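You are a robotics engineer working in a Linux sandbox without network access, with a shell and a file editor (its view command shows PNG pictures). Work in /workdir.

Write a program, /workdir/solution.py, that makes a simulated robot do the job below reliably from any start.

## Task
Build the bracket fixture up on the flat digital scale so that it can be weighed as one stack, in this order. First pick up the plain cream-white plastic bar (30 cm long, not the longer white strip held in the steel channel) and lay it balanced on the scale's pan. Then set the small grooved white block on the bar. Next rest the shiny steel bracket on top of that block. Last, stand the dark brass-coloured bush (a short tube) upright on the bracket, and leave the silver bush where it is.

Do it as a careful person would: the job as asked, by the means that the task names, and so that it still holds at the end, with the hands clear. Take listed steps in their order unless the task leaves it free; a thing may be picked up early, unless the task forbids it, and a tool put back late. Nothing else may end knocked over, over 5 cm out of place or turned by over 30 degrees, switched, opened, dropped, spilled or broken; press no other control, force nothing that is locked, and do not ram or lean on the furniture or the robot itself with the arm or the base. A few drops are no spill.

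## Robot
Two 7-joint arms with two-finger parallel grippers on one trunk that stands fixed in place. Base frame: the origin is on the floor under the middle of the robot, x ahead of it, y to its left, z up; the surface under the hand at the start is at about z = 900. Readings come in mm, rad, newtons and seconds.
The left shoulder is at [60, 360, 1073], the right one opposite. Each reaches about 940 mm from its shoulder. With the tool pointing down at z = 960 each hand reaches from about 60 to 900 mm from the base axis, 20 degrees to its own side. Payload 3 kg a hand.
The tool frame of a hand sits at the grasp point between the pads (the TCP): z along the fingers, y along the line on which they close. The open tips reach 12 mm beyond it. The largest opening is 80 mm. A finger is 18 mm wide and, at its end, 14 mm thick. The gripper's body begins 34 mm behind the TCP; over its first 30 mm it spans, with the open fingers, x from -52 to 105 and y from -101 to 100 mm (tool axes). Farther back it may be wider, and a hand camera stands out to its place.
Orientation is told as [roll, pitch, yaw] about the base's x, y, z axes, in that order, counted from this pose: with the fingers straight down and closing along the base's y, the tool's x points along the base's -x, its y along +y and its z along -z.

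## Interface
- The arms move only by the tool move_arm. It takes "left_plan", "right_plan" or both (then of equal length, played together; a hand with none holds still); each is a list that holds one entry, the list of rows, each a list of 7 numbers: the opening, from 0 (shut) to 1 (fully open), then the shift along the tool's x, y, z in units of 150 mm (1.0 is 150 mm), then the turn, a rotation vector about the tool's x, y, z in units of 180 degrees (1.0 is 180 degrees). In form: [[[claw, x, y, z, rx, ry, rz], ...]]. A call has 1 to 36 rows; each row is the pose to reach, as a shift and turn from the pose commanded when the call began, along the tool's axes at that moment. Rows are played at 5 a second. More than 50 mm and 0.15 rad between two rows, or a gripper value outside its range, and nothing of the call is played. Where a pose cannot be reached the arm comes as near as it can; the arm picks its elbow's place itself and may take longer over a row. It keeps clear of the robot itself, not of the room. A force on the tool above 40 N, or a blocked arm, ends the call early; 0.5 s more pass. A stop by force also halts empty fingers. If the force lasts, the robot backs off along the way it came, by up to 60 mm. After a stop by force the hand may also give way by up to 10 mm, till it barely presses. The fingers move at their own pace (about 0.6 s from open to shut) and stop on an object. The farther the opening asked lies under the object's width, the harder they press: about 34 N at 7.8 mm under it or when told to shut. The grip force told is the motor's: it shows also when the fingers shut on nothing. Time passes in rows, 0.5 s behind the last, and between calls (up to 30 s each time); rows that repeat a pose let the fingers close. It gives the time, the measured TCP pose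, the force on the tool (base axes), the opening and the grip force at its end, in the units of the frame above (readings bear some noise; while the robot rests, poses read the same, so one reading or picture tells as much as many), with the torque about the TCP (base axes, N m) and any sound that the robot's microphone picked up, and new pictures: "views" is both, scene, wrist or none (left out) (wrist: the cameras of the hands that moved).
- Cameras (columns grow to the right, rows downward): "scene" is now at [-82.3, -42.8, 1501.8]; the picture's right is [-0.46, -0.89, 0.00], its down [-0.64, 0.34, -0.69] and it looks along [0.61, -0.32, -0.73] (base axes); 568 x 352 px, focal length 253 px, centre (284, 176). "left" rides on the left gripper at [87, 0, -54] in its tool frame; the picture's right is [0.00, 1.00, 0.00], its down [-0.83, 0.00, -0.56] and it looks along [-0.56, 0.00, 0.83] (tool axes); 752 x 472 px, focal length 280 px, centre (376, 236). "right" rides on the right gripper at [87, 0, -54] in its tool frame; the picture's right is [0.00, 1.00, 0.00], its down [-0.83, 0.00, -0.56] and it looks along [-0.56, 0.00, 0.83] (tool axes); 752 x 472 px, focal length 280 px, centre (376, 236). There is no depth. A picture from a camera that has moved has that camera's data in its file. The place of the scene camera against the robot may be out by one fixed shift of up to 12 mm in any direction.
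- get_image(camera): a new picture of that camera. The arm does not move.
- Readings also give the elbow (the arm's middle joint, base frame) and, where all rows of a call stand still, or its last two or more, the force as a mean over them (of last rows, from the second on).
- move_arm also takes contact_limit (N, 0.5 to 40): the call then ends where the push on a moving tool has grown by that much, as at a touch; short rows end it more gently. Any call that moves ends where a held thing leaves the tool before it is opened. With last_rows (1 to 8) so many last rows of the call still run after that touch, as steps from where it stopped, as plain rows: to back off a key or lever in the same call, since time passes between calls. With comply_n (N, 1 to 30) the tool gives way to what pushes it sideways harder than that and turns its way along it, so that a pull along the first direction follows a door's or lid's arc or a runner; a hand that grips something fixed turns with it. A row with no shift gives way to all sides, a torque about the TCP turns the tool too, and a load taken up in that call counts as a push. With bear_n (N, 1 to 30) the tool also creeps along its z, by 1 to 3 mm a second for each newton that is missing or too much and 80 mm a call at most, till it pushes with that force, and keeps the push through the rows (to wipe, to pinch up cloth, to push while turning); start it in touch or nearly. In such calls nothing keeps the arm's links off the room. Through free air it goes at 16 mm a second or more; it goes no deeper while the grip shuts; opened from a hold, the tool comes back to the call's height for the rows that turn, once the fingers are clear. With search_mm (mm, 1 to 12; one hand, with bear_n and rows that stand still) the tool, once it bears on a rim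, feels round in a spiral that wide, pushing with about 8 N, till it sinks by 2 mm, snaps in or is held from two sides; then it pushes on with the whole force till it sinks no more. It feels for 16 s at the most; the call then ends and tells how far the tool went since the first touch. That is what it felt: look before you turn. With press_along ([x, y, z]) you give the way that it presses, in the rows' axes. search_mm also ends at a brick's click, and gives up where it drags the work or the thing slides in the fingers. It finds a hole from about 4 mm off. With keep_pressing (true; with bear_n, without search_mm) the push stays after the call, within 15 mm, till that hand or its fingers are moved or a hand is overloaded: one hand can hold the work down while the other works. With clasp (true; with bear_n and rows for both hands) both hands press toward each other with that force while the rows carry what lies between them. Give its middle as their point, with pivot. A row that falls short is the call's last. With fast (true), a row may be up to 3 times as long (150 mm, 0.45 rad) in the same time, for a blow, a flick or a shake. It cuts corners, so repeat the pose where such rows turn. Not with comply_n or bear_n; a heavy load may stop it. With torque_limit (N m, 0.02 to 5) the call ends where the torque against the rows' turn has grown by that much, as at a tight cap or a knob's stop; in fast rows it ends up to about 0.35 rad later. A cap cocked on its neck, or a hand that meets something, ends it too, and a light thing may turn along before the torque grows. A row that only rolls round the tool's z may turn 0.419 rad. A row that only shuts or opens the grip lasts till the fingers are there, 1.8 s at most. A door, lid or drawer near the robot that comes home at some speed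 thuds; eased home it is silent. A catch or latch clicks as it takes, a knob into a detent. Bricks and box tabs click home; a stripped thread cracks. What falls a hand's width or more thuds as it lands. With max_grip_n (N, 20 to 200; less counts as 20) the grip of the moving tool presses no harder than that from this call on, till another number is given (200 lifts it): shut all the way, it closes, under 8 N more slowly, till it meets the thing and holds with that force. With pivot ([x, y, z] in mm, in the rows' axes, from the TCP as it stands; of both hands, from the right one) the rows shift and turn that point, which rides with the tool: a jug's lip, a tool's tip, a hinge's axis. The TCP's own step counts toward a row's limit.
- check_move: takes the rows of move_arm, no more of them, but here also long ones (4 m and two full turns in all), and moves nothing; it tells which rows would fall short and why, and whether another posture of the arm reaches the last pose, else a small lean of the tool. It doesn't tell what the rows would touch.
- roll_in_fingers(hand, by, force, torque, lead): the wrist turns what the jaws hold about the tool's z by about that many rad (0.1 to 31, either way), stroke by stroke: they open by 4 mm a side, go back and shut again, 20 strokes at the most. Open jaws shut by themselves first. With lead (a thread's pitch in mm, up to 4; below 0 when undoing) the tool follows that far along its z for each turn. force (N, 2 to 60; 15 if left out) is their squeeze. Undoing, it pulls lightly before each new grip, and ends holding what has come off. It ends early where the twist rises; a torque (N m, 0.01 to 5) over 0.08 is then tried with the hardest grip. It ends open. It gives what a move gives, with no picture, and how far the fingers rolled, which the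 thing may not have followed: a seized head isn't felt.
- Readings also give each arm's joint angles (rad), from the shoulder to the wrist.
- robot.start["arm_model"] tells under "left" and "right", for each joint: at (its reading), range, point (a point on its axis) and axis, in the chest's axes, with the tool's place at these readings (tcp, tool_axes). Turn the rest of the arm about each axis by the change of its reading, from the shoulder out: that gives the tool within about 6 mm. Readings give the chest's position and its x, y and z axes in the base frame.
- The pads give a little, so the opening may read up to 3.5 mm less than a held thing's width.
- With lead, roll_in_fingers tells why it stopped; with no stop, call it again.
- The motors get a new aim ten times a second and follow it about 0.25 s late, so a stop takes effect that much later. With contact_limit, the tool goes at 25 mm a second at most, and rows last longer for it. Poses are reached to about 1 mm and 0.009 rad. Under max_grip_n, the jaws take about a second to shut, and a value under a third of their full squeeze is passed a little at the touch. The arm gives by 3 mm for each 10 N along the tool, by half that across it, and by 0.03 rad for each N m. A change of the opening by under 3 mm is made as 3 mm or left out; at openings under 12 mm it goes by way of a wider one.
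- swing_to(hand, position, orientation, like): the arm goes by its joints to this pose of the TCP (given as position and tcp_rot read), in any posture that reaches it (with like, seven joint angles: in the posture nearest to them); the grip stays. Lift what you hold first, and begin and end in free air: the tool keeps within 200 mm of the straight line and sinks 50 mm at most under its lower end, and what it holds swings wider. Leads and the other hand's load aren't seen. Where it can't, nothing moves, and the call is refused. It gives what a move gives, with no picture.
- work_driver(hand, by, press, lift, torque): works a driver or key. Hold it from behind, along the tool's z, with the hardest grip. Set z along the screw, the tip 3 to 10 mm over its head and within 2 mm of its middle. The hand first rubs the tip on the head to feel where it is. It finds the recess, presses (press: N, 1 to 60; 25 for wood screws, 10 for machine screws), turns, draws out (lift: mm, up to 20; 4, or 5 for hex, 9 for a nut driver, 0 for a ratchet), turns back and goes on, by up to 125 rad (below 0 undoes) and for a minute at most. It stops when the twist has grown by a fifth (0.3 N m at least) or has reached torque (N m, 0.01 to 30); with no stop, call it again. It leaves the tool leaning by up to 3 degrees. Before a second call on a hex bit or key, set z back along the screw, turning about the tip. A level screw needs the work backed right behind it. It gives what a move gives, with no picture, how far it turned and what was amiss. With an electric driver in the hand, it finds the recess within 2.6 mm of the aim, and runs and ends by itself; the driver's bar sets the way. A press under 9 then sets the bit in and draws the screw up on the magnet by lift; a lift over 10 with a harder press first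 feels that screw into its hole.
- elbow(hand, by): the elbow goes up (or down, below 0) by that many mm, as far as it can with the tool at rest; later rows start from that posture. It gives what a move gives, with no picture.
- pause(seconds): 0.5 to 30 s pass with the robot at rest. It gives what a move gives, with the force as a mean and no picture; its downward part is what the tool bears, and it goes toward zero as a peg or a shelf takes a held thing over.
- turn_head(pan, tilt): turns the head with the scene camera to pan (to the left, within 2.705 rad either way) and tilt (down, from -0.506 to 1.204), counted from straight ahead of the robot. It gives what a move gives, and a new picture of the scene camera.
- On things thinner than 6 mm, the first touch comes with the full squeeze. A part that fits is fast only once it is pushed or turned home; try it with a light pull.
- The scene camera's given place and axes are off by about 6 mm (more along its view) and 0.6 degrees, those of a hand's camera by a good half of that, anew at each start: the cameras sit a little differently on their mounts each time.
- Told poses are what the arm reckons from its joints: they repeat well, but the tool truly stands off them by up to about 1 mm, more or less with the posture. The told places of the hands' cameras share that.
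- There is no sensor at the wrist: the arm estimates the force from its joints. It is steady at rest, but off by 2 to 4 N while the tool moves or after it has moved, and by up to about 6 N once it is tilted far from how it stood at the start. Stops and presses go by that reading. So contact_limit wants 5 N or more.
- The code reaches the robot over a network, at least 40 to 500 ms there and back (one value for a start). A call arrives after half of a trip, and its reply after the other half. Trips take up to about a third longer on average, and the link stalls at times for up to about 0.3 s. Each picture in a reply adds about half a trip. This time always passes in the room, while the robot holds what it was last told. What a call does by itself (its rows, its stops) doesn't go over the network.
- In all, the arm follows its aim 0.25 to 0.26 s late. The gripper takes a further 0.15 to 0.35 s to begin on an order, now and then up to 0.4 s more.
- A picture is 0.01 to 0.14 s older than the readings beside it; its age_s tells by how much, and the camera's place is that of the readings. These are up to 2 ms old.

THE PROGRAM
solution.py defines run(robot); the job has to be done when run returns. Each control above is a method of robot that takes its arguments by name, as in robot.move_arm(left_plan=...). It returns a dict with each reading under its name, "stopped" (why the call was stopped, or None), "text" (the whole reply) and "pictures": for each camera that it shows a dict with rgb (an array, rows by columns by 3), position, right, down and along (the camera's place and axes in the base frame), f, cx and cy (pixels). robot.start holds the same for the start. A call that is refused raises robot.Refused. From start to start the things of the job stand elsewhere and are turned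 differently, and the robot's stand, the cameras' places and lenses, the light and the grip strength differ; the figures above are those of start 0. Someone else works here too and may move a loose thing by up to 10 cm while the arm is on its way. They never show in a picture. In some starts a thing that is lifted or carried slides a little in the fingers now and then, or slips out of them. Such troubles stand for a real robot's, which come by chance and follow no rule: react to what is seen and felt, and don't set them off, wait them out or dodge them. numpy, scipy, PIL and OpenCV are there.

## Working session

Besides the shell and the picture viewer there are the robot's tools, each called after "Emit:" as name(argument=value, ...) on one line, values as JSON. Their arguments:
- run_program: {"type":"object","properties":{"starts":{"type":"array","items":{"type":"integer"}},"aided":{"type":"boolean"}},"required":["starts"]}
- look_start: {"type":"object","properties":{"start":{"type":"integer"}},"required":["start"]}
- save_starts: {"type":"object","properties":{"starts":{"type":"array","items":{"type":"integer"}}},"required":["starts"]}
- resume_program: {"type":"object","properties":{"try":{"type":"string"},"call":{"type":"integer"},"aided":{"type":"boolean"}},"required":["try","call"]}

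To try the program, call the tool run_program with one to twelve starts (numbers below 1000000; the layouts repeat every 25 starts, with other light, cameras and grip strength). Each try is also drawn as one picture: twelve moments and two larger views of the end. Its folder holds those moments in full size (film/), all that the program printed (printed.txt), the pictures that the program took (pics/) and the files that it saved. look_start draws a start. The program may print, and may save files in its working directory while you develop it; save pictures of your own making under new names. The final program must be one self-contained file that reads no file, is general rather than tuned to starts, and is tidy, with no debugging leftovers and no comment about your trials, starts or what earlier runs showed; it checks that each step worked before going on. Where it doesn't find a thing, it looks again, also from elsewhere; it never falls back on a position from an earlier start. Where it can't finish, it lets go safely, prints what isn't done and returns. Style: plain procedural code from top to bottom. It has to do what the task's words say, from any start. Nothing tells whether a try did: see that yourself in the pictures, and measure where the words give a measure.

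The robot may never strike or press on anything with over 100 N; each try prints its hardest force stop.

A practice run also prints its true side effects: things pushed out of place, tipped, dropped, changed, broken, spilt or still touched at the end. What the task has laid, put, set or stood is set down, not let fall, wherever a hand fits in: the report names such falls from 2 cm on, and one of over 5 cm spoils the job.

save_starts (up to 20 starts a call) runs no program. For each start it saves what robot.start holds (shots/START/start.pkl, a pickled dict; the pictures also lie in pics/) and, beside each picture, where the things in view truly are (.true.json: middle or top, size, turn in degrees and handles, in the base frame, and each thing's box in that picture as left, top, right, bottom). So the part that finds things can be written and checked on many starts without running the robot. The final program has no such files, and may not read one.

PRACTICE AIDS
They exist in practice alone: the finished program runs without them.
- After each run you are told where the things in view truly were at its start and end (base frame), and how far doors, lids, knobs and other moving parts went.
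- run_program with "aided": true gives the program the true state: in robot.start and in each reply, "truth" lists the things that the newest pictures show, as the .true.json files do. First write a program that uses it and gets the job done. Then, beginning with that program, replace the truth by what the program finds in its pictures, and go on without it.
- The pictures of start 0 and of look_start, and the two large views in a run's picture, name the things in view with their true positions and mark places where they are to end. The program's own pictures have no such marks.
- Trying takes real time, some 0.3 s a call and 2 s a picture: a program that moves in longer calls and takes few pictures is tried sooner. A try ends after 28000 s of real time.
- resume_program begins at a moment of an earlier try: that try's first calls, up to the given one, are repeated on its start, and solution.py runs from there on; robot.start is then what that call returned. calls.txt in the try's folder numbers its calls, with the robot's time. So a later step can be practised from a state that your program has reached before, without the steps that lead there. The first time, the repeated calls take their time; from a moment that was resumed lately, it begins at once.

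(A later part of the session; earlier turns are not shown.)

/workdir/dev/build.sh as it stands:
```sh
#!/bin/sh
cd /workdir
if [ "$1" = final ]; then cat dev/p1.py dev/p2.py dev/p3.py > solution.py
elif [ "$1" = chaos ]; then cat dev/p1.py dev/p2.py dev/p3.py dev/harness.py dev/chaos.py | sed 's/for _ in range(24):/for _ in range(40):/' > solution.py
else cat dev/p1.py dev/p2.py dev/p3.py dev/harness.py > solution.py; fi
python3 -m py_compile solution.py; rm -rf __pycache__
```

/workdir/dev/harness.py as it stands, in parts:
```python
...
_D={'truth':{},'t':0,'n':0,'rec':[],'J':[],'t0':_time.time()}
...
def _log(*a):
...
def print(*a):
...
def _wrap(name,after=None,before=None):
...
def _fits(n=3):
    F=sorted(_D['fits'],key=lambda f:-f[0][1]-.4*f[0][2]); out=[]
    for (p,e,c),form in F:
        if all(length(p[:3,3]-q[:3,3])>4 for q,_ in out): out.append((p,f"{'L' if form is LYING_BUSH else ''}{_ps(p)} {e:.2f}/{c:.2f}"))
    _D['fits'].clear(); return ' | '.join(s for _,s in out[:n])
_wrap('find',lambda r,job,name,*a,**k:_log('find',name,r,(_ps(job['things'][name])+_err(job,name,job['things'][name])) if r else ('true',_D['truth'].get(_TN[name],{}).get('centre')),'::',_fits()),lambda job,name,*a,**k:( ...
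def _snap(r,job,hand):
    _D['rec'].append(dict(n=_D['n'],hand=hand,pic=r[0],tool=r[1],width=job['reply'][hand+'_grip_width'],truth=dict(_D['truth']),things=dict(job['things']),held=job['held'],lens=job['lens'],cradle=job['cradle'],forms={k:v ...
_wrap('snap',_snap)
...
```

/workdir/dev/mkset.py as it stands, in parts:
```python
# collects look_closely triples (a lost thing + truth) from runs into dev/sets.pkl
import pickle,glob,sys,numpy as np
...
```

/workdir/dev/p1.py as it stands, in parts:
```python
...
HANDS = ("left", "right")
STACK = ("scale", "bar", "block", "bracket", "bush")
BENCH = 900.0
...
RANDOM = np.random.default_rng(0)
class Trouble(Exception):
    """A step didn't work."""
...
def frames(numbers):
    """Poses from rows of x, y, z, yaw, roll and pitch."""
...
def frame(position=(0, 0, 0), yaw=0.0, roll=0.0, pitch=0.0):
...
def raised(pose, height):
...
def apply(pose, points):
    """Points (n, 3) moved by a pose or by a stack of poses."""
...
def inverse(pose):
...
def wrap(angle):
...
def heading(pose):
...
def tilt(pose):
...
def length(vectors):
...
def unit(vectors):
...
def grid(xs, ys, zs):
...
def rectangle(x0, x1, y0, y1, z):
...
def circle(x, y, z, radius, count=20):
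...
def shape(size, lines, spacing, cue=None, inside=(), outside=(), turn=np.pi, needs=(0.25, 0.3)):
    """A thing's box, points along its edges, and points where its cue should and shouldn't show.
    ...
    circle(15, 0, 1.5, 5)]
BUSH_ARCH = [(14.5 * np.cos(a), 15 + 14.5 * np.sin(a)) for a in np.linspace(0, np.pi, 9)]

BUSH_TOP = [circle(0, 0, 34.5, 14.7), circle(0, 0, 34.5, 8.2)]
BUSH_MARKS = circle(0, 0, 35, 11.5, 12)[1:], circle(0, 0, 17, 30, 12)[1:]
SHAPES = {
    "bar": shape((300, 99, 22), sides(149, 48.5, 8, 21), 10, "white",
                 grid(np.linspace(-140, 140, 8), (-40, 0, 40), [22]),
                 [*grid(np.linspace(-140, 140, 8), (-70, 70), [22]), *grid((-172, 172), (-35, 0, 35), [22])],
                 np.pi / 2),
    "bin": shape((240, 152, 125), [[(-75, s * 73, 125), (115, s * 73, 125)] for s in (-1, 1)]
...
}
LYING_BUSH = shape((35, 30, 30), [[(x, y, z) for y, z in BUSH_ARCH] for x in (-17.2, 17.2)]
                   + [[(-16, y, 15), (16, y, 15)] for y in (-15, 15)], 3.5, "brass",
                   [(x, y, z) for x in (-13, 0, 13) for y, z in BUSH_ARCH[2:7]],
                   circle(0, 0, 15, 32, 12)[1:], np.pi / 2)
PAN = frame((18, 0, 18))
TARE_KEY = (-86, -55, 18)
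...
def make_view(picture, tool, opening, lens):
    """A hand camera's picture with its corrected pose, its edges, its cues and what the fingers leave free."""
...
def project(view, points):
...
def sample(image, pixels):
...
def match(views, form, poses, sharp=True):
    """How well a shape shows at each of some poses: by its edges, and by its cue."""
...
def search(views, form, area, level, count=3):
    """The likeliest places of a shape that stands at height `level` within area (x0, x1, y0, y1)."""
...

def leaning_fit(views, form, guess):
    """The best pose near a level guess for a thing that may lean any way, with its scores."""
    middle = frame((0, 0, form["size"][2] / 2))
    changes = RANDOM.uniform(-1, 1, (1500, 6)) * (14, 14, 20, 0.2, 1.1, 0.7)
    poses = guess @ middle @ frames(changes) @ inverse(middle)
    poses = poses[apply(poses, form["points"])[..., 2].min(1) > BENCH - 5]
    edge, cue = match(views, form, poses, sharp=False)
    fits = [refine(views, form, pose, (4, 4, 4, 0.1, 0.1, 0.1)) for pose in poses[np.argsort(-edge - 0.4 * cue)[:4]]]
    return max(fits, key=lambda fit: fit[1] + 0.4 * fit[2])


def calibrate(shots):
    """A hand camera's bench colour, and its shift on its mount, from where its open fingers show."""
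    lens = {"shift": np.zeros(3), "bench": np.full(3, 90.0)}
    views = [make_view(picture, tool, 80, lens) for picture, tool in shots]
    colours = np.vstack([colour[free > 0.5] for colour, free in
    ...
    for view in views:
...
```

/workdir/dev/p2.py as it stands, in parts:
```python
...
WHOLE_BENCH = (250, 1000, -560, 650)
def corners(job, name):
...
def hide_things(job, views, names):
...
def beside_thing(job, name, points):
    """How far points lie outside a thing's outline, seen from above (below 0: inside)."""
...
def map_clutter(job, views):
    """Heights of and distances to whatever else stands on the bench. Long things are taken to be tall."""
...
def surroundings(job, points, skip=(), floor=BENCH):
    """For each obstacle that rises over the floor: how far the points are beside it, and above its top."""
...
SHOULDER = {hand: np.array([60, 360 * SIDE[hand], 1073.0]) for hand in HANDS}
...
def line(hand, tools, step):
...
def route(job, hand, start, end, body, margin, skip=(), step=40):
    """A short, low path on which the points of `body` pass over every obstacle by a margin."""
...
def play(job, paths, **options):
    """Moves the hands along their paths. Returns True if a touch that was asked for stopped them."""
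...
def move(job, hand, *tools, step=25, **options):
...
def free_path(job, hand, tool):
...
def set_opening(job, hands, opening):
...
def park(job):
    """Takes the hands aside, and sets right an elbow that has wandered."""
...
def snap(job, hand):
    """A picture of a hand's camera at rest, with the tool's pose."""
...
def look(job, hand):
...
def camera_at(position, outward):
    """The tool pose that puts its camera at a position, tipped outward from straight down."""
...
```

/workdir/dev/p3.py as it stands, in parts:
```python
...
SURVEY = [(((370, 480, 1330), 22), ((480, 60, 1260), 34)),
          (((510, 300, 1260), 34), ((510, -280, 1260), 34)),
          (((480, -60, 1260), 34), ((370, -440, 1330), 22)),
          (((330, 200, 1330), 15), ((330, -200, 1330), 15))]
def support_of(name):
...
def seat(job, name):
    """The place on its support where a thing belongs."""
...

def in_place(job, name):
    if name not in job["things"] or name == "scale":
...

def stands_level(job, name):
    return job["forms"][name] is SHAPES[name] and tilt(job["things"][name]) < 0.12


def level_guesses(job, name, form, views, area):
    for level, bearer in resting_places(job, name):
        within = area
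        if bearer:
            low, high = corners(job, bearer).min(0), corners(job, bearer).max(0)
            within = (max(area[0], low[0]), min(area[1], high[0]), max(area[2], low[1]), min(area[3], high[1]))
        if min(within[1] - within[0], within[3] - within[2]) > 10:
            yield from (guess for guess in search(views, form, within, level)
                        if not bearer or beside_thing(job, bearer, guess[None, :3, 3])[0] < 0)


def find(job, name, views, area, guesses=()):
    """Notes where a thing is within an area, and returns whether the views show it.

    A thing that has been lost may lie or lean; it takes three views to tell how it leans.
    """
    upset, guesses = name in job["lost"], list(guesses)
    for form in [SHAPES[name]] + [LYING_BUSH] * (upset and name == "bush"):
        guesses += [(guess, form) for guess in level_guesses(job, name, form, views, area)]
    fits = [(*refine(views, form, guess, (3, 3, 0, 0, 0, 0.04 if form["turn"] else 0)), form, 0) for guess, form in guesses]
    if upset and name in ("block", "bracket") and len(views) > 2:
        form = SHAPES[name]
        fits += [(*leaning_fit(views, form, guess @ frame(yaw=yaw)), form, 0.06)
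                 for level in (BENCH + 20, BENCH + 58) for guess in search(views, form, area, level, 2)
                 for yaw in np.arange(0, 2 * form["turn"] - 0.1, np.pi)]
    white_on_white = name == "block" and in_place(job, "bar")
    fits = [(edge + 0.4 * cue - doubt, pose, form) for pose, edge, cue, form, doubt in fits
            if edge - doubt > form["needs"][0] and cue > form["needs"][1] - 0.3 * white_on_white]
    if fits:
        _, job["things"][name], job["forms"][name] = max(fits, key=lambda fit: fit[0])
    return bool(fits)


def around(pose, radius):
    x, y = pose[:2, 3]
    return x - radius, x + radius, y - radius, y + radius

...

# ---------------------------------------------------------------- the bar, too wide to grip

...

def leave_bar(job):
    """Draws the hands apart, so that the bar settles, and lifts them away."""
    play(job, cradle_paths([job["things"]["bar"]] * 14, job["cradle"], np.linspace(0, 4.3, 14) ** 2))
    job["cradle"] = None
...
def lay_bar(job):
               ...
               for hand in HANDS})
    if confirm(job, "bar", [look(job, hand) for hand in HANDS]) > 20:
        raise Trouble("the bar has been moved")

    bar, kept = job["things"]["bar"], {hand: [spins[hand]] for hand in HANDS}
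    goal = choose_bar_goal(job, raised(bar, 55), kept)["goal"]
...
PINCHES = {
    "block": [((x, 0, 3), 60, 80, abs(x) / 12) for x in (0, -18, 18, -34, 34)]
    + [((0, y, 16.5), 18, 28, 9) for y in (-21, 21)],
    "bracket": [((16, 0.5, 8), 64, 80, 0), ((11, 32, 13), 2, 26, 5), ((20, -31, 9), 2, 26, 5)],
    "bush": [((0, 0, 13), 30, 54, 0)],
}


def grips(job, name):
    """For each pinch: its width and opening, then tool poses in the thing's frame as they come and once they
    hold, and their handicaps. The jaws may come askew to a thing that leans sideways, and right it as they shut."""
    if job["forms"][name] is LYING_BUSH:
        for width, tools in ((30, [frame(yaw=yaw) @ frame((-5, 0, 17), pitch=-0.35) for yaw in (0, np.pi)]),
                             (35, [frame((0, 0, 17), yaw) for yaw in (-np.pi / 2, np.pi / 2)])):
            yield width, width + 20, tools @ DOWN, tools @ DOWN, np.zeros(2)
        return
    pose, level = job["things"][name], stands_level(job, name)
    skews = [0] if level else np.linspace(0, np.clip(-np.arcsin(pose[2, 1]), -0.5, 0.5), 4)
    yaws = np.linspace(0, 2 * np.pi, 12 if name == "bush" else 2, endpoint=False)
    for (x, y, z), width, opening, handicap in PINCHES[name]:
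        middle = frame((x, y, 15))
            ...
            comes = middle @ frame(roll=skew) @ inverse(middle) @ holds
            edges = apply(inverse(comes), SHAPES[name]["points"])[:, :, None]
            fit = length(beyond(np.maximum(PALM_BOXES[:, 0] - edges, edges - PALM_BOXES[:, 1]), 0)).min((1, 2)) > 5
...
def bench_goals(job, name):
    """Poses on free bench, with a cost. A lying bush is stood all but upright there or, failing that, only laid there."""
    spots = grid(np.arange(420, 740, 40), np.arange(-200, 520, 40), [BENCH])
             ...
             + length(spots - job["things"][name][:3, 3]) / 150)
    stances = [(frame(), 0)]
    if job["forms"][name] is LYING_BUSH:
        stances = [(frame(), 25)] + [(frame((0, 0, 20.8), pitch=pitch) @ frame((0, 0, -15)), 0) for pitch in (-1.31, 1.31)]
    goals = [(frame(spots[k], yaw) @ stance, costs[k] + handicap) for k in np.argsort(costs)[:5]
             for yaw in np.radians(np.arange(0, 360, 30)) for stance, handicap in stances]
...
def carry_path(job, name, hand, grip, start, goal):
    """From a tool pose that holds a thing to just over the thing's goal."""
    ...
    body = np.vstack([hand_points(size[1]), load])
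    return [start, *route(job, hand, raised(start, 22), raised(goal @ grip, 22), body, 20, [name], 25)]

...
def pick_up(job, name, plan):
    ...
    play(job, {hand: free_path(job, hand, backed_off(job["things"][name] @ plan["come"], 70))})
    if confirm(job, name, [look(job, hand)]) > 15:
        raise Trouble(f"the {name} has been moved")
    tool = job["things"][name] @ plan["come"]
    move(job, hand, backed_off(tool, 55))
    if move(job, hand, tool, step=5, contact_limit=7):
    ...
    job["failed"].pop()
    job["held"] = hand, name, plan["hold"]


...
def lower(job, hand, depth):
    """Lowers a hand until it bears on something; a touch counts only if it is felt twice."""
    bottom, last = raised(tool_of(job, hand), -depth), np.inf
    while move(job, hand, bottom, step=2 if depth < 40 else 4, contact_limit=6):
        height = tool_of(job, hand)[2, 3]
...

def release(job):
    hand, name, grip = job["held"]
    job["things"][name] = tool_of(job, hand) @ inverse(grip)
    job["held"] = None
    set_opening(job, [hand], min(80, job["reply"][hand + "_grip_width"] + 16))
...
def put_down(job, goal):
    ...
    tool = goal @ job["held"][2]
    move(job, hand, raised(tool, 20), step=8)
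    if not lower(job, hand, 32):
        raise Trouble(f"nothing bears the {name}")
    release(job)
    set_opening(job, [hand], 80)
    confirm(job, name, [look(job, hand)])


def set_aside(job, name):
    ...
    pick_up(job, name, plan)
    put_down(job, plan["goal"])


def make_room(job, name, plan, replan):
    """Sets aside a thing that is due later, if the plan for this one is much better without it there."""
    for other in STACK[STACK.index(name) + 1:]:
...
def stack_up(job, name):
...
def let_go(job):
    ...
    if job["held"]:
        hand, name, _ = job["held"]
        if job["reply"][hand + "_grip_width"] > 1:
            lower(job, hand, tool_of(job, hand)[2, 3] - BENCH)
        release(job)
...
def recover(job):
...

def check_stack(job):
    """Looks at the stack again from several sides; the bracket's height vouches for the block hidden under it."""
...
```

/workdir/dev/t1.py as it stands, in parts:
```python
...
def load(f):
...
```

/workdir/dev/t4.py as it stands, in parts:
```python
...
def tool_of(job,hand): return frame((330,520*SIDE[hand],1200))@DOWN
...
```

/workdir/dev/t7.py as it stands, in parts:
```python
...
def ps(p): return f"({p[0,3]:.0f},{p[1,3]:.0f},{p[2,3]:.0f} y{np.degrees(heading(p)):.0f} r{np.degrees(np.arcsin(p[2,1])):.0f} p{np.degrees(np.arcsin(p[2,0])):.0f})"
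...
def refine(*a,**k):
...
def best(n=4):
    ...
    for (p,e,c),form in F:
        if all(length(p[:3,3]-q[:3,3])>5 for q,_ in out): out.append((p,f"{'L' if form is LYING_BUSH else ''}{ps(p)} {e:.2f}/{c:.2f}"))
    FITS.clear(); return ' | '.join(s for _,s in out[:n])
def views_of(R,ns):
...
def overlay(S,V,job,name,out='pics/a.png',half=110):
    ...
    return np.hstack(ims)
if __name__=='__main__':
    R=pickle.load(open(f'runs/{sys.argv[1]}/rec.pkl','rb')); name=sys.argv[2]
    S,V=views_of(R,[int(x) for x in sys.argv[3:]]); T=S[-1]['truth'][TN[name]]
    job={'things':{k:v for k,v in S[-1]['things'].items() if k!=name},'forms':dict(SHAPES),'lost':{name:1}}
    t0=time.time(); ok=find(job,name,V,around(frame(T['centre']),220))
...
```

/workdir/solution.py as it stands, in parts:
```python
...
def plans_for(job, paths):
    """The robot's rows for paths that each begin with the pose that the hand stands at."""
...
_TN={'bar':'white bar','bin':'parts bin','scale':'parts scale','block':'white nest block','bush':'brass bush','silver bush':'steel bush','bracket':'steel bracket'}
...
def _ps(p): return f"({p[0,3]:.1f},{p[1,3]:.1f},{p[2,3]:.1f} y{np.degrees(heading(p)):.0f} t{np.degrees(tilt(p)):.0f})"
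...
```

```bash
cd /workdir; cat > dev/t9.py <<'E'
import pickle,sys,time
exec(open('dev/t7.py').read().split("if __name__")[0])
def dropped(job, form, numbers):
    poses = frames(numbers)
    size = form["size"]
    points = apply(poses, grid(np.linspace(-0.45, 0.45, 7), (-0.42, 0, 0.42), [0]) * size)
    beside, above = surroundings({**job,"clutter":[]}, points, ["bin"])
    gaps = np.minimum(np.where(beside < -4, above, 999).min(0, initial=999), points[..., 2] - BENCH)
    poses[:, 2, 3] -= gaps.min(-1)
    return poses
N,K,G,W=[float(x) for x in sys.argv[1:5]]; N=int(N);K=int(K);G=int(G)
def fallen_fits(job, views, form, last):
    ranges = np.array([110, 110, 0, np.pi, 0.8, 0.7])
    numbers = np.r_[last[:2, 3], 0, 0, 0, 0] + RANDOM.uniform(-1, 1, (N, 6)) * ranges
    for scale in np.geomspace(1, 0.3, G):
        poses = dropped(job, form, numbers)
        edge, cue = match(views, form, poses, sharp=False)
        best = np.argsort(-edge - W * cue)[:K]
        numbers = np.vstack([numbers[best], np.repeat(numbers[best], 15, 0) + RANDOM.normal(size=(15 * K, 6)) * (9, 9, 0, 0.13, 0.16, 0.12) * scale])
    out=[]
    for pose in poses[best]:
        if len(out)<4 and all(length(apply(pose-other,form["corners"])).mean()>15 for other in out): out.append(pose)
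    return [refine(views, form, pose, (4, 4, 4, 0.08, 0.08, 0.08)) for pose in out]
S=pickle.load(open('dev/sets.pkl','rb'))
for k,o in enumerate(S):
    if o['name']=='bush' or (len(sys.argv)>5 and o['name']!=sys.argv[5]) or o['truth']['tilt']<3: continue
    V=[make_view(r['pic'],r['tool'],r['width'],r['lens'][r['hand']]) for r in o['recs']]
    r=o['recs'][0]; name=o['name']; form=SHAPES[name]; T=o['truth']
    job={'things':dict(r['things']),'forms':dict(SHAPES),'lost':r['lost'],'clutter':[]}
    t0=time.time(); F=fallen_fits(job,V,form,r['lost'][name]); p,e,c=max(F,key=lambda f:f[1]+.4*f[2])
    print(k,name,T['tilt'],T['yaw'],'->',ps(p),'err',round(length(apply(p,[[0,0,form['size'][2]/2]])[0]-T['centre'])),f'{e:.2f}/{c:.2f}',round(time.time()-t0),'s')
E
python3 dev/t9.py 20000 150 6 0.4
```

```text
0 block 35 -16.0 -> (615,-64,926 y-8 r-32 p-12) err 2 0.55/0.64 2 s
2 block 20 0.0 -> (447,11,910 y0 r-20 p-0) err 2 0.61/0.89 2 s
3 block 19 -88.0 -> (556,206,910 y-89 r-19 p0) err 1 0.60/0.88 2 s
5 bracket 20 92.0 -> (523,191,927 y89 r-16 p2) err 42 0.25/0.68 3 s
6 bracket 20 94.0 -> (554,245,910 y95 r19 p2) err 4 0.36/0.70 3 s
7 bracket 18 97.0 -> (557,263,910 y98 r17 p2) err 3 0.42/0.71 3 s
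10 block 24 -74.0 -> (594,232,912 y107 r23 p0) err 1 0.57/0.89 2 s
11 block 20 -80.0 -> (596,263,910 y-81 r-20 p1) err 1 0.53/0.86 2 s
12 bracket 20 23.0 -> (574,90,926 y20 r6 p-20) err 2 0.46/0.76 4 s
14 bracket 27 -6.0 -> (519,229,956 y-7 r-27 p2) err 1 0.35/0.81 4 s
17 block 12 -86.0 -> (482,175,933 y82 r61 p-8) err 17 0.44/0.44 2 s
18 block 16 -102.0 -> (523,149,914 y78 r-1 p-16) err 2 0.58/0.91 2 s
20 bracket 20 92.0 -> (554,-2,912 y92 r17 p0) err 3 0.47/0.76 3 s
21 bracket 3 83.0 -> (432,58,987 y76 r12 p-36) err 46 0.16/0.53 3 s
22 bracket 3 83.0 -> (431,53,972 y86 r-5 p-31) err 29 0.13/0.63 3 s
23 bracket 3 82.0 -> (478,63,950 y143 r46 p22) err 66 0.22/0.39 3 s
24 bracket 3 85.0 -> (480,62,947 y140 r45 p22) err 66 0.20/0.41 3 s
26 block 90 -3.0 -> (501,67,938 y-12 r68 p-4) err 14 0.46/0.30 2 s
27 block 20 -29.0 -> (591,47,910 y152 r19 p-1) err 2 0.59/0.91 2 s
29 block 22 0.0 -> (549,52,912 y1 r-21 p-0) err 2 0.57/0.91 2 s
37 bracket 29 -171.0 -> (516,218,951 y64 r33 p-13) err 51 0.15/0.45 3 s
```

```bash
cd /workdir; sed -i 's/ranges = np.array(\[110, 110, 0, np.pi, 0.8, 0.7\])/ranges = np.array([100, 100, 0, 0.9, 0.7, 0.6])/; s/np.r_\[last\[:2, 3\], 0, 0, 0, 0\]/np.r_[last[:2, 3], 0, heading(last), 0, 0]/; s/or o\[.truth.\]\[.tilt.\]<3/or o["truth"]["tilt"]<5/' dev/t9.py; python3 dev/t9.py 30000 200 6 0.4 | awk '{printf "%s:%s(%s) ", $1,$(NF-3),$(NF-2)} END{print $(NF-1)}';  python3 dev/t9.py 30000 200 6 0.4 bracket
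cat > dev/t10.py <<'E'
import pickle,sys,time
exec(open('dev/t7.py').read().split("if __name__")[0])
S=pickle.load(open('dev/sets.pkl','rb')); o=S[37]; form=SHAPES['bracket']
V=[make_view(r['pic'],r['tool'],r['width'],r['lens'][r['hand']]) for r in o['recs']]
mid=frame((0,0,17)); F=[]
for r in np.arange(-.5,.6,.25):
  for p in np.arange(-.5,.6,.25):
    F.append(refine(V,form,frame(o['truth']['centre'],np.radians(-171),r,p)@inverse(mid),(2,2,2,.05,.05,.05)))
print(best(4))
p=max(F,key=lambda f:f[1]+.4*f[2])[0]
cv2.imwrite('pics/a.png',overlay(o['recs'],V,{'things':{'bracket':p},'forms':SHAPES},'bracket')[...,::-1])
E
python3 dev/t10.py
```

```text
0:3(0.53/0.69) 2:2(0.61/0.89) 3:1(0.60/0.88) 5:2(0.38/0.69) 6:4(0.36/0.70) 7:3(0.42/0.71) 10:1(0.57/0.89) 11:1(0.53/0.86) 12:2(0.46/0.76) 14:1(0.35/0.81) 17:16(0.42/0.76) 18:2(0.58/0.91) 20:4(0.47/0.76) 26:12(0.32/0.78) 27:2(0.59/0.91) 29:2(0.57/0.91) 37:1(0.31/0.67) 4
5 bracket 20 92.0 -> (553,194,910 y93 r18 p1) err 2 0.38/0.69 4 s
6 bracket 20 94.0 -> (554,245,910 y95 r19 p2) err 4 0.36/0.70 4 s
7 bracket 18 97.0 -> (557,263,910 y98 r17 p2) err 3 0.42/0.72 4 s
12 bracket 20 23.0 -> (574,90,926 y21 r6 p-20) err 2 0.46/0.76 4 s
14 bracket 27 -6.0 -> (519,229,956 y-7 r-27 p2) err 1 0.35/0.82 4 s
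20 bracket 20 92.0 -> (555,-2,912 y92 r17 p0) err 4 0.47/0.76 4 s
37 bracket 29 -171.0 -> (551,180,941 y-174 r-6 p28) err 1 0.30/0.69 4 s
(551,179,941 y-173 r-7 p28) 0.31/0.67 | (547,184,937 y-180 r-18 p24) 0.18/0.60 | (542,182,940 y179 r-14 p32) 0.14/0.69 | (553,174,939 y-168 r6 p24) 0.17/0.61
```

View /workdir/pics/a.png

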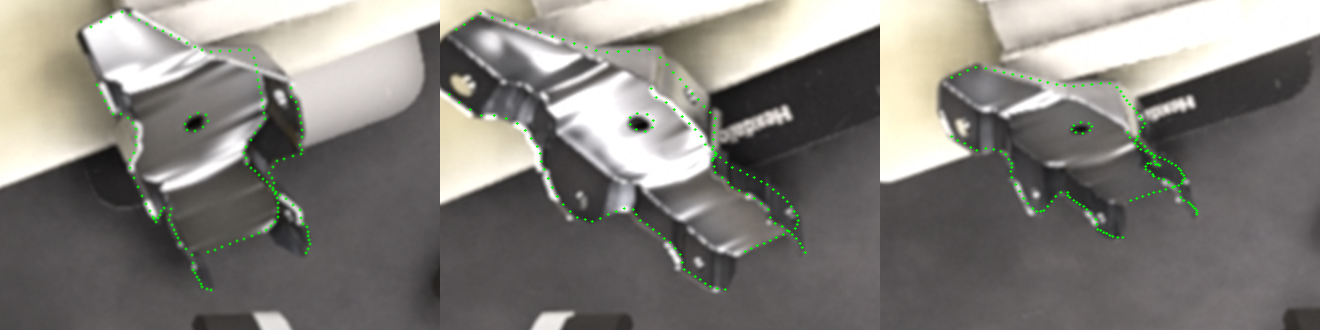

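```bash
cd /workdir; python3 dev/crop.py block 75 2 017_start6:74,76,78,82,90
```

```text
(no output)
```

View /workdir/pics/a.png

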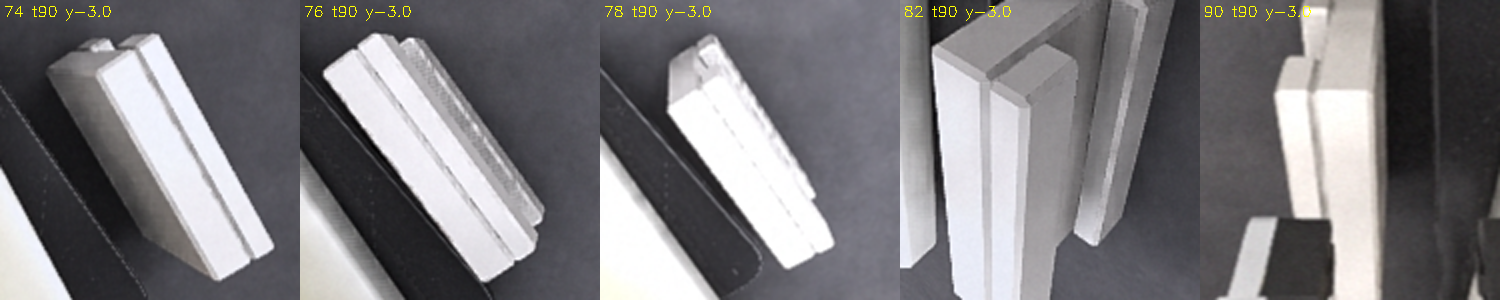

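```bash
cd /workdir; mkdir -p dev_bak2; cp dev/p?.py dev_bak2/; python3 - <<'E'
import re
s=open('dev/p1.py').read()
a=s.index('LYING_BUSH = shape('); b=s.index('PAN = frame')
s=s[:a]+'''TOPPLED = {
    "bush": shape((35, 30, 30), [[(x, y, z) for y, z in BUSH_ARCH] for x in (-17.2, 17.2)]
                  + [[(-16, y, 15), (16, y, 15)] for y in (-15, 15)], 3.5, "brass",
                  [(x, y, z) for x in (-13, 0, 13) for y, z in BUSH_ARCH[2:7]],
                  circle(0, 0, 15, 32, 12)[1:], np.pi / 2, (0.18, 0.4)),
    "block": shape((100, 26, 60), [rectangle(-49.7, 49.7, -12.7, 12.7, 59.5)]
                   + [[(x, y, z) for y, z in GROOVE] for x in (-50, 50)]
                   + [[(-48, 13, z), (48, 13, z)] for z in (18, 42)], 5, "white",
                   grid((-42, -14, 14, 42), (-7, 7), [60]),
                   [*grid((-40, 0, 40), (-50, 50), [60]), *grid((-75, 75), (-7, 7), [60])]),
}
'''+s[b:]
s=s.replace('''BUSH_TOP = [''','''GROOVE = [(13, 60), (13, 42), (1.5, 42), (1.5, 18), (13, 18), (13, 0)]
BUSH_TOP = [''').replace('''for a in np.linspace(0, np.pi, 9)]

GROOVE''','''for a in np.linspace(0, np.pi, 9)]
GROOVE''')
a=s.index('def leaning_fit'); b=s.index('def calibrate')
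s=s[:a]+s[b:]
open('dev/p1.py','w').write(s)

s=open('dev/p3.py').read()
a=s.index('def in_place'); b=s.index('# ---------------------------------------------------------------- the bar, too wide')
s=s[:a]+'''def stands_level(job, name):
    return job["forms"][name] is SHAPES[name] and tilt(job["things"][name]) < 0.12


def in_place(job, name):
    if name not in job["things"] or name == "scale":
        return name in job["things"]
    if not in_place(job, support_of(name)) or not stands_level(job, name) or name in job["dropped"]:
        return False
    offset = seat(job, name)[:3, 3] - job["things"][name][:3, 3]
    return length(offset[:2]) < (32 if name == "bar" else 18) and abs(offset[2]) < 6


def resting_places(job, name):
    """The heights that a thing may rest at, each with what bears it there."""
    places = [(BENCH, None)]
    if name == "bar":
        places.append((BENCH + SHAPES["bin"]["size"][2], None))
    if name in STACK:
        places += [(seat(job, upper)[2, 3], lower) for lower, upper in zip(STACK, STACK[1:STACK.index(name) + 1])
                   if lower in job["things"]]
    return places


def level_guesses(job, name, form, views, area):
    for level, bearer in resting_places(job, name):
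        within = area
        if bearer:
            low, high = corners(job, bearer).min(0), corners(job, bearer).max(0)
            within = (max(area[0], low[0]), min(area[1], high[0]), max(area[2], low[1]), min(area[3], high[1]))
        if min(within[1] - within[0], within[3] - within[2]) > 10:
            yield from (guess for guess in search(views, form, within, level)
                        if not bearer or beside_thing(job, bearer, guess[None, :3, 3])[0] < 0)


def level_fits(views, form, guesses):
    return [(*refine(views, form, guess, (3, 3, 0, 0, 0, 0.04 if form["turn"] else 0)), form) for guess in guesses]


def leaning_fits(job, views, form, last):
    """Fits of a thing that fell from its last pose: many poses are let down onto what is there, and the best bred."""
    underside = grid(np.linspace(-0.45, 0.45, 7), (-0.42, 0, 0.42), [0]) * form["size"]
    numbers = np.r_[last[:2, 3], 0, heading(last), 0, 0] + RANDOM.uniform(-1, 1, (40000, 6)) * (100, 100, 8, 0.9, 0.7, 0.6)
    for scale in np.geomspace(1, 0.3, 6):
        poses = frames(numbers)
        points = apply(poses, underside)
        beside, above = surroundings(job, points, ["bin"])
        gaps = np.minimum(np.where(beside < -4, above, np.inf).min(0, initial=np.inf), points[..., 2] - BENCH)
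        poses[:, 2, 3] += numbers[:, 2] - gaps.min(1)
        edge, cue = match(views, form, poses, sharp=False)
        best = np.argsort(-edge - 0.4 * cue)[:250]
        changes = RANDOM.normal(size=(15, len(best), 6)) * (9, 9, 5, 0.13, 0.16, 0.12) * scale
        numbers = np.vstack([numbers[best], *(numbers[best] + changes)])
    guesses = []
    for pose in poses[best]:
        if all(length(apply(pose - other, form["corners"])).mean() > 10 for other in guesses):
            guesses.append(pose)
    fits = [refine(views, form, guess, (4, 4, 4, 0.08, 0.08, 0.08)) for guess in guesses[:6]]
    return [(pose, edge - 0.06, cue, form) for pose, edge, cue in fits]


def note_best(job, name, fits):
    """Notes the best of some fits as a thing's place, and returns whether any was good enough."""
    white_on_white = name == "block" and in_place(job, "bar")
    fits = [(edge + 0.4 * cue, pose, form) for pose, edge, cue, form in fits
            if edge > form["needs"][0] and cue > form["needs"][1] - 0.3 * white_on_white]
    if fits:
        _, job["things"][name], job["forms"][name] = max(fits, key=lambda fit: fit[0])
        job["lost"].pop(name, None)
    return bool(fits)


def find(job, name, views, area):
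    """Looks for a thing within an area. One that has been lost may also have toppled, or lean on something."""
    lost, fits = name in job["lost"], []
    for form in [SHAPES[name], TOPPLED[name]] if lost and name in TOPPLED else [SHAPES[name]]:
        fits += level_fits(views, form, level_guesses(job, name, form, views, area))
    if lost and name in ("block", "bracket"):
        fits += leaning_fits(job, views, SHAPES[name], job["lost"][name])
    return note_best(job, name, fits)


def around(pose, radius):
    x, y = pose[:2, 3]
    return x - radius, x + radius, y - radius, y + radius


def lose(job, name):
    job["lost"][name] = job["things"].pop(name)


def confirm(job, name, views, tolerance=np.inf):
    """Finds a thing again, as it lay before, and returns by how much it is out of that place."""
    before, form = job["things"][name], job["forms"][name]
    guesses = [before, *search(views, form, around(before, 130), before[2, 3])] if stands_level(job, name) else [before]
    if note_best(job, name, level_fits(views, form, guesses)):
        turn = wrap(heading(job["things"][name]) - heading(before))
        if form["turn"] == 0 or (form["turn"] == np.pi / 2 and abs(turn) > np.pi / 2):
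            job["things"][name] = job["things"][name] @ frame(yaw=np.pi if form["turn"] else -turn)
        moved = length(corners(job, name) - apply(before, form["corners"])).max()
        if moved < tolerance:
            return moved
    lose(job, name)
    raise Trouble(f"the {name} isn't where it was")


def survey(job):
    """Looks the bench over with both hands, from other places each time, and finds what isn't known yet."""
    shift = np.array([(0, 0, 0), (40, 50, -30), (-40, -50, 20)][job["surveys"] % 3])
    job["surveys"] += 1
    set_opening(job, HANDS, 80)
    shots = {hand: [] for hand in HANDS}
    for places in SURVEY:
        play(job, {hand: line(hand, [tool_of(job, hand), camera_at(position + shift, outward)], 45)
                   for hand, (position, outward) in zip(HANDS, places)})
        for hand in HANDS:
            shots[hand].append(snap(job, hand))
    job["lens"] = job["lens"] or {hand: calibrate(shots[hand]) for hand in HANDS}
    views = [make_view(picture, tool, 80, job["lens"][hand]) for hand in HANDS for picture, tool in shots[hand]]
    for name in SHAPES:
        if name not in job["things"]:
            find(job, name, views, WHOLE_BENCH)
        if name != "scale" and not (name in STACK and in_place(job, name)):
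            views = hide_things(job, views, [name])
    job["clutter"] = map_clutter(job, views)


def close_views(job, pose):
    """Three views of a place from the nearer hand."""
    hand = "left" if pose[1, 3] > 0 else "right"
    out = pose[:2, 3] - SHOULDER[hand][:2]
    set_opening(job, [hand], 80)
    views = []
    for aside, back in ((-90, 60), (90, 60), (0, 150)):
        back = max(back, length(out) - 620)
        above = frame((*pose[:2, 3], 1200), np.arctan2(out[1], out[0]))
        tool = above @ camera_at((-back, aside, 0), min(34, np.degrees(back / 280)))
        play(job, {hand: free_path(job, hand, tool)})
        views.append(look(job, hand))
    return views


def look_for(job, name):
    """Looks for a thing near where it was lost and, if that fails or keeps misleading, all over the bench."""
    job["searches"] += 1
    last = job["lost"].get(name)
    if last is None or job["searches"] % 5 == 0 or not find(job, name, close_views(job, last), around(last, 220)):
        park(job)
        survey(job)
    if name not in job["things"]:
        raise Trouble(f"the {name} isn't to be seen")


def review(job):
    """Finds the stack's things again, from the top down, as far as they show."""
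    stacked = [name for name in STACK[1:] if in_place(job, name)]
    views = hide_things(job, close_views(job, seat(job, "bar")), set(job["things"]) - {"scale", *stacked}) if stacked else []
    for name in reversed(stacked):
        points = apply(job["things"][name][None], SHAPES[name]["points"])
        if np.mean([sample(view["free"], project(view, points)) for view in views]) > 0.5:
            confirm(job, name, views)
        views = hide_things(job, views, [name])
    job["stirred"] = False


'''+s[b:]
s=s.replace('''    if confirm(job, "bar", [look(job, hand) for hand in HANDS]) > 20:
        raise Trouble("the bar has been moved")

''','''    confirm(job, "bar", [look(job, hand) for hand in HANDS], 20)

''')
s=s.replace('''    leave_bar(job)
    confirm(job, "bar", [look(job, hand) for hand in HANDS])
''','''    leave_bar(job)
    job["things"]["bar"], job["stirred"] = goal, True
''')
s=s.replace('''    "bush": [((0, 0, 13), 30, 54, 0)],
}
''','''    "bush": [((0, 0, 13), 30, 54, 0)],
}
TOPPLED_BLOCK_PINCHES = [((x, 0, 38), 26, 48, abs(x) / 12) for x in (0, -25, 25)]
# How a toppled thing is tilted as it is set down, so that it rights itself when let go, and a handicap.
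STANCES = {
    "block": [(frame((0, -13, 0), roll=0.58) @ frame((0, 13, 0)), 0)],
    "bush": [(frame((0, 0, 20.8), pitch=pitch) @ frame((0, 0, -15)), 0) for pitch in (-1.31, 1.31)] + [(frame(), 25)],
}
CARRY_MARGIN = 28
''')
s=s.replace('''    if job["forms"][name] is LYING_BUSH:
        for width''','''    pose, form, level = job["things"][name], job["forms"][name], stands_level(job, name)
    if form is TOPPLED["bush"]:
        for width''')
s=s.replace('''    pose, level = job["things"][name], stands_level(job, name)
    skews = [0] if level else np.linspace(0, np.clip(-np.arcsin(pose[2, 1]), -0.5, 0.5), 4)
''','''    skews = [0] if tilt(pose) < 0.12 else np.linspace(0, np.clip(-np.arcsin(pose[2, 1]), -0.5, 0.5), 4)
''')
s=s.replace("handicap in PINCHES[name]:","handicap in PINCHES[name] if form is SHAPES[name] else TOPPLED_BLOCK_PINCHES:")
s=s.replace('apply(inverse(comes), SHAPES[name]["points"])','apply(inverse(comes), form["points"])')
s=s.replace('''    """Poses on free bench, with a cost. A lying bush is stood all but upright there or, failing that, only laid there."""''','''    """Poses of a thing on free bench, with a cost."""''')
a=s.index('    stances = [(frame(), 0)]'); b=s.index('    goals = [(frame(spots[k], yaw)')
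s=s[:a]+'''    stances = [(frame(), 0)] if job["forms"][name] is SHAPES[name] else STANCES[name]
'''+s[b:]
s=s.replace('''    return [start, *route(job, hand, raised(start, 22), raised(goal @ grip, 22), body, 20, [name], 25)]''','''    first, last = raised(start, CARRY_MARGIN), raised(goal @ grip, CARRY_MARGIN)
    return [*line(hand, [start, first], 25)[:-1], *route(job, hand, first, last, body, CARRY_MARGIN - 1, [name], 25)]''')
s=s.replace('''    if confirm(job, name, [look(job, hand)]) > 15:
        raise Trouble(f"the {name} has been moved")
    tool = job["things"][name] @ plan["come"]
''','''    confirm(job, name, [look(job, hand)], 15)
    tool, job["stirred"] = job["things"][name] @ plan["come"], True
''')
s=s.replace('''    job["held"] = hand, name, plan["hold"]
''','''    job["dropped"].discard(name)
    job["held"] = hand, name, plan["hold"]
''')
s=s.replace('step=2 if depth < 40 else 4','step=2 if depth < 50 else 4')
s=s.replace('''    move(job, hand, raised(tool, 20), step=8)
    if not lower(job, hand, 32):
        raise Trouble(f"nothing bears the {name}")
    release(job)
    set_opening(job, [hand], 80)
    confirm(job, name, [look(job, hand)])
''','''    move(job, hand, raised(tool, CARRY_MARGIN), step=8)
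    if not lower(job, hand, CARRY_MARGIN + 12):
        raise Trouble(f"nothing bears the {name}")
    release(job)
    job["things"][name] = goal
''')
s=s.replace('''    put_down(job, plan["goal"])


def make_room''','''    put_down(job, plan["goal"])
    lose(job, name)


def make_room''')
s=s.replace('''        release(job)
        lose(job, name)
''','''        release(job)
        lose(job, name)
        job["dropped"].add(name)
''')
a=s.index('def check_stack')
s=s[:a]+'''def uppermost(job, name):
    """The thing itself or, if later things of the job lie on it, the last of those."""
    for other in STACK[STACK.index(name) + 1:]:
        place = job["things"].get(other, frame())[:3, 3]
        if place[2] > job["things"][name][2, 3] + 1 and beside_thing(job, name, place[None])[0] < 0:
            name = other
    return name


def take_step(job, name):
    """Does what is needed next to get a thing onto the stack."""
    if name not in job["things"]:
        look_for(job, name)
    elif uppermost(job, name) != name or not stands_level(job, name):
        set_aside(job, uppermost(job, name))
    elif name == "bar":
        lay_bar(job)
    else:
        stack_up(job, name)


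def run(robot):
    job = {"robot": robot, "reply": robot.start, "opening": dict.fromkeys(HANDS, 80), "held": None, "cradle": None,
           "lens": None, "surveys": 0, "searches": 0, "things": {}, "forms": dict(SHAPES), "clutter": [],
           "lost": {}, "dropped": set(), "failed": [], "stirred": False}
    for _ in range(60):
        to_do = [name for name in STACK if not in_place(job, name)]
        try:
            if job["lost"]:
                look_for(job, next(iter(job["lost"])))
            elif job["stirred"]:
                review(job)
            elif to_do:
                take_step(job, to_do[0])
            else:
                print("The stack stands on the scale.")
                return
            park(job)
        except (Trouble, robot.Refused) as trouble:
            print("Trying again:", trouble)
            recover(job)
    print("Not done:", ", ".join(name for name in STACK[1:] if not in_place(job, name)) or "the last check of the stack")
'''
open('dev/p3.py','w').write(s)
for f in ('dev/harness.py','dev/t7.py'):
    s=open(f).read()
    s=s.replace("form is LYING_BUSH","any(form is x for x in TOPPLED.values())").replace("v is LYING_BUSH","v is not SHAPES[k]")
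    s=s.replace("_wrap('find',lambda r,job,name,*a,**k:_log('find'","_wrap('note_best',lambda r,job,name,*a,**k:_log('find'").replace(",lambda job,name,*a,**k:(_log('  other fits',_fits()) if _D['fits'] else 0))",")")
    s=s.replace("'lost':{name:1}}","'lost':{name:S[0]['lost'].get(name,frame(T['centre']))},'clutter':[],'dropped':set()}")
    open(f,'w').write(s)
E
grep -n LYING dev/p?.py dev/chaos.py; sed -i 's/range(24):\/for _ in range(40)/range(60):\/for _ in range(75)/' dev/build.sh
cat > dev/t9.py <<'E'
import pickle,sys,time
exec(open('dev/t7.py').read().split("if __name__")[0])
S=pickle.load(open('dev/sets.pkl','rb')); bad=0
for k,o in enumerate(S):
    if len(sys.argv)>1 and str(k) not in sys.argv[1:]: continue
    if o['run']=='017_start5' and o['recs'][0]['n']>330: continue
    V=[make_view(r['pic'],r['tool'],r['width'],r['lens'][r['hand']]) for r in o['recs']]
    r=o['recs'][0]; name=o['name']; T=o['truth']
    job={'things':dict(r['things']),'forms':dict(SHAPES),'lost':dict(r['lost']),'clutter':[],'dropped':set()}
    t0=time.time(); ok=find(job,name,V,around(r['lost'][name],220))
    err=round(length(apply(job['things'][name],[[0,0,job['forms'][name]['size'][2]/2]])[0]-T['centre'])) if ok else -1
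    b=best(3)
    if not 0<=err<5 or T['tilt']>60 or len(sys.argv)>1: print(k,o['run'],r['n'],name,T['tilt'],T['yaw'],'err',err,round(time.time()-t0),'s',b)
print(k+1,'cases')
E
python3 dev/t9.py
```

```text
Traceback (most recent call last):
  File "/workdir/dev/t9.py", line 10, in <module>
    t0=time.time(); ok=find(job,name,V,around(r['lost'][name],220))
                       ~~~~^^^^^^^^^^^^^^^^^^^^^^^^^^^^^^^^^^^^^^^^
  File "<string>", line 100, in find
  File "<string>", line 71, in leaning_fits
  File "<string>", line 250, in match
  File "<string>", line 239, in sample
cv2.error: OpenCV(4.12.0) /io/opencv/modules/imgproc/src/imgwarp.cpp:1713: error: (-215:Assertion failed) dst.cols < SHRT_MAX && dst.rows < SHRT_MAX && src.cols < SHRT_MAX && src.rows < SHRT_MAX in function 'remap'
```

```bash
cd /workdir; sed -i 's/(40000, 6)/(30000, 6)/' dev/p3.py; python3 dev/t9.py
cat > dev/t11.py <<'E'
import pickle,sys,time
exec(open('dev/t7.py').read().split("if __name__")[0])
for run,name,pose,ns in (('017_start4','bush',frame((647,60,900),np.radians(-43)),(359,367,375)),('017_start10','bush',frame((621,140,900),np.radians(6)),(401,409,424,432,438)),('017_start6','block',frame((501,61,900),np.radians(-3)),(82,90,98))):
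    R=pickle.load(open(f'runs/{run}/rec.pkl','rb'))
    for n in ns:
        S,V=views_of(R,[n]); refine(V,TOPPLED[name],pose,(3,3,0,0,0,.04)); print(run,n,best(1))
E
python3 dev/t11.py
```

```text
9 017_start10 392 bush 90 96.0 err 2 3 s L(621,139,900 y6 r0 p0) 0.45/0.79 | (641,285,900 y-0 r0 p0) 0.68/0.00 | L(624,146,900 y-56 r0 p0) 0.14/0.56
15 017_start4 350 bush 90 46.0 err 1 2 s L(648,60,900 y-44 r0 p0) 0.41/0.84 | (691,249,900 y-0 r0 p0) 0.67/0.00 | L(639,64,900 y53 r0 p0) 0.09/0.68
16 017_start4 411 bush 180 60.0 err 2 2 s (609,44,900 y-0 r0 p0) 0.49/0.91 | (691,249,900 y-0 r0 p0) 0.67/-0.00 | (483,183,966 y-0 r0 p0) 0.24/0.00
26 017_start6 74 block 90 -3.0 err 1 11 s L(502,61,900 y-3 r0 p0) 0.41/0.76 | (508,35,917 y20 r-68 p-8) 0.35/0.71 | (500,67,939 y-3 r69 p-0) 0.48/0.24
38 cases
017_start4 359 L(647,57,900 y-44 r0 p0) 0.45/0.61
017_start4 367 L(647,60,900 y-44 r0 p0) 0.38/0.77
017_start4 375 L(647,57,900 y-44 r0 p0) 0.45/0.62
017_start10 401 L(621,140,900 y6 r0 p0) 0.43/0.62
017_start10 409 L(622,142,900 y4 r0 p0) 0.33/0.76
017_start10 424 L(621,140,900 y6 r0 p0) 0.42/0.63
017_start10 432 L(622,139,900 y6 r0 p0) 0.40/0.66
017_start10 438 L(620,141,900 y6 r0 p0) 0.46/0.60
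017_start6 82 L(503,62,900 y-4 r0 p0) 0.38/0.54
017_start6 90 L(502,62,900 y-2 r0 p0) 0.37/0.62
017_start6 98 L(500,61,900 y-3 r0 p0) 0.43/0.44
```

```bash
cd /workdir; python3 - <<'E'
s=open('dev/p1.py').read()
s=s.replace("np.pi / 2, (0.18, 0.4)),","np.pi / 2, (0.22, 0.4)),")
open('dev/p1.py','w').write(s)
s=open('dev/p3.py').read()
s=s.replace('''    """Looks for a thing near where it was lost and, if that fails or keeps misleading, all over the bench."""
    job["searches"] += 1
    last = job["lost"].get(name)
''','''    """Looks for a small thing near where it was lost and, if that fails or keeps misleading, all over the bench."""
    job["searches"] += 1
    last = job["lost"].get(name) if name in PINCHES else None
''')
s=s.replace('''        hand, name, _ = job["held"]
        if job["reply"]''','''        hand, name, _ = job["held"]
        set_opening(job, [hand], 0)
        if job["reply"]''')
open('dev/p3.py','w').write(s)
E
cat > dev/chaos.py <<'E'

# ==== CHAOS (dev only): lets things fall on the way, to exercise the recoveries
_CH={'block':2,'bracket':3,'bush':5}; _CR=np.random.default_rng()
_pd=put_down
def put_down(job,goal):
    hand,name,grip=job['held']
    if job['forms'][name] is TOPPLED['bush']:
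        _log('UPEND top dir',np.round(job['things'][name][:3,:3]@goal[2,:3],2),'at',_ps(job['things'][name]))
    if _CH[name]>0 and goal[2,3]>935 and tilt(goal)<.2:
        _CH[name]-=1
        P=np.array(carry_path(job,name,hand,grip,tool_of(job,hand),goal)); C=(P@inverse(grip))[:,:3,3]
        d=np.minimum(beside_thing(job,'bar',C),beside_thing(job,'scale',C)+5)
        ok=np.nonzero((d<35)&(d>(-20 if name=='block' else -45))&(np.arange(len(d))>1)&(np.arange(len(d))<34))[0]
        if len(ok):
            k=_CR.choice(ok); w=job['reply'][hand+'_grip_width']
            rows=plans_for(job,{hand:list(P[:k+2])+[P[min(k+1,len(P)-1)]]})
            for r in rows[hand+'_plan'][0][k-1:]: r[0]=min(80,w+9)/80
            job['reply']=job['robot'].move_arm(**rows,views='none'); job['opening'][hand]=min(80,w+9)
            _log('CHAOS drop',name,_ps(P[k]@inverse(grip)),'d',round(d[k]),'dir',np.round(unit(C[k]-C[k-1]),1),'was',_D['truth'][_TN[name]]['tilt'])
            move(job,hand,raised(tool_of(job,hand),40))
            raise Trouble('chaos')
    return _pd(job,goal)
E
dev/build.sh chaos; grep -c "range(75)" solution.py
```

```text
1
```

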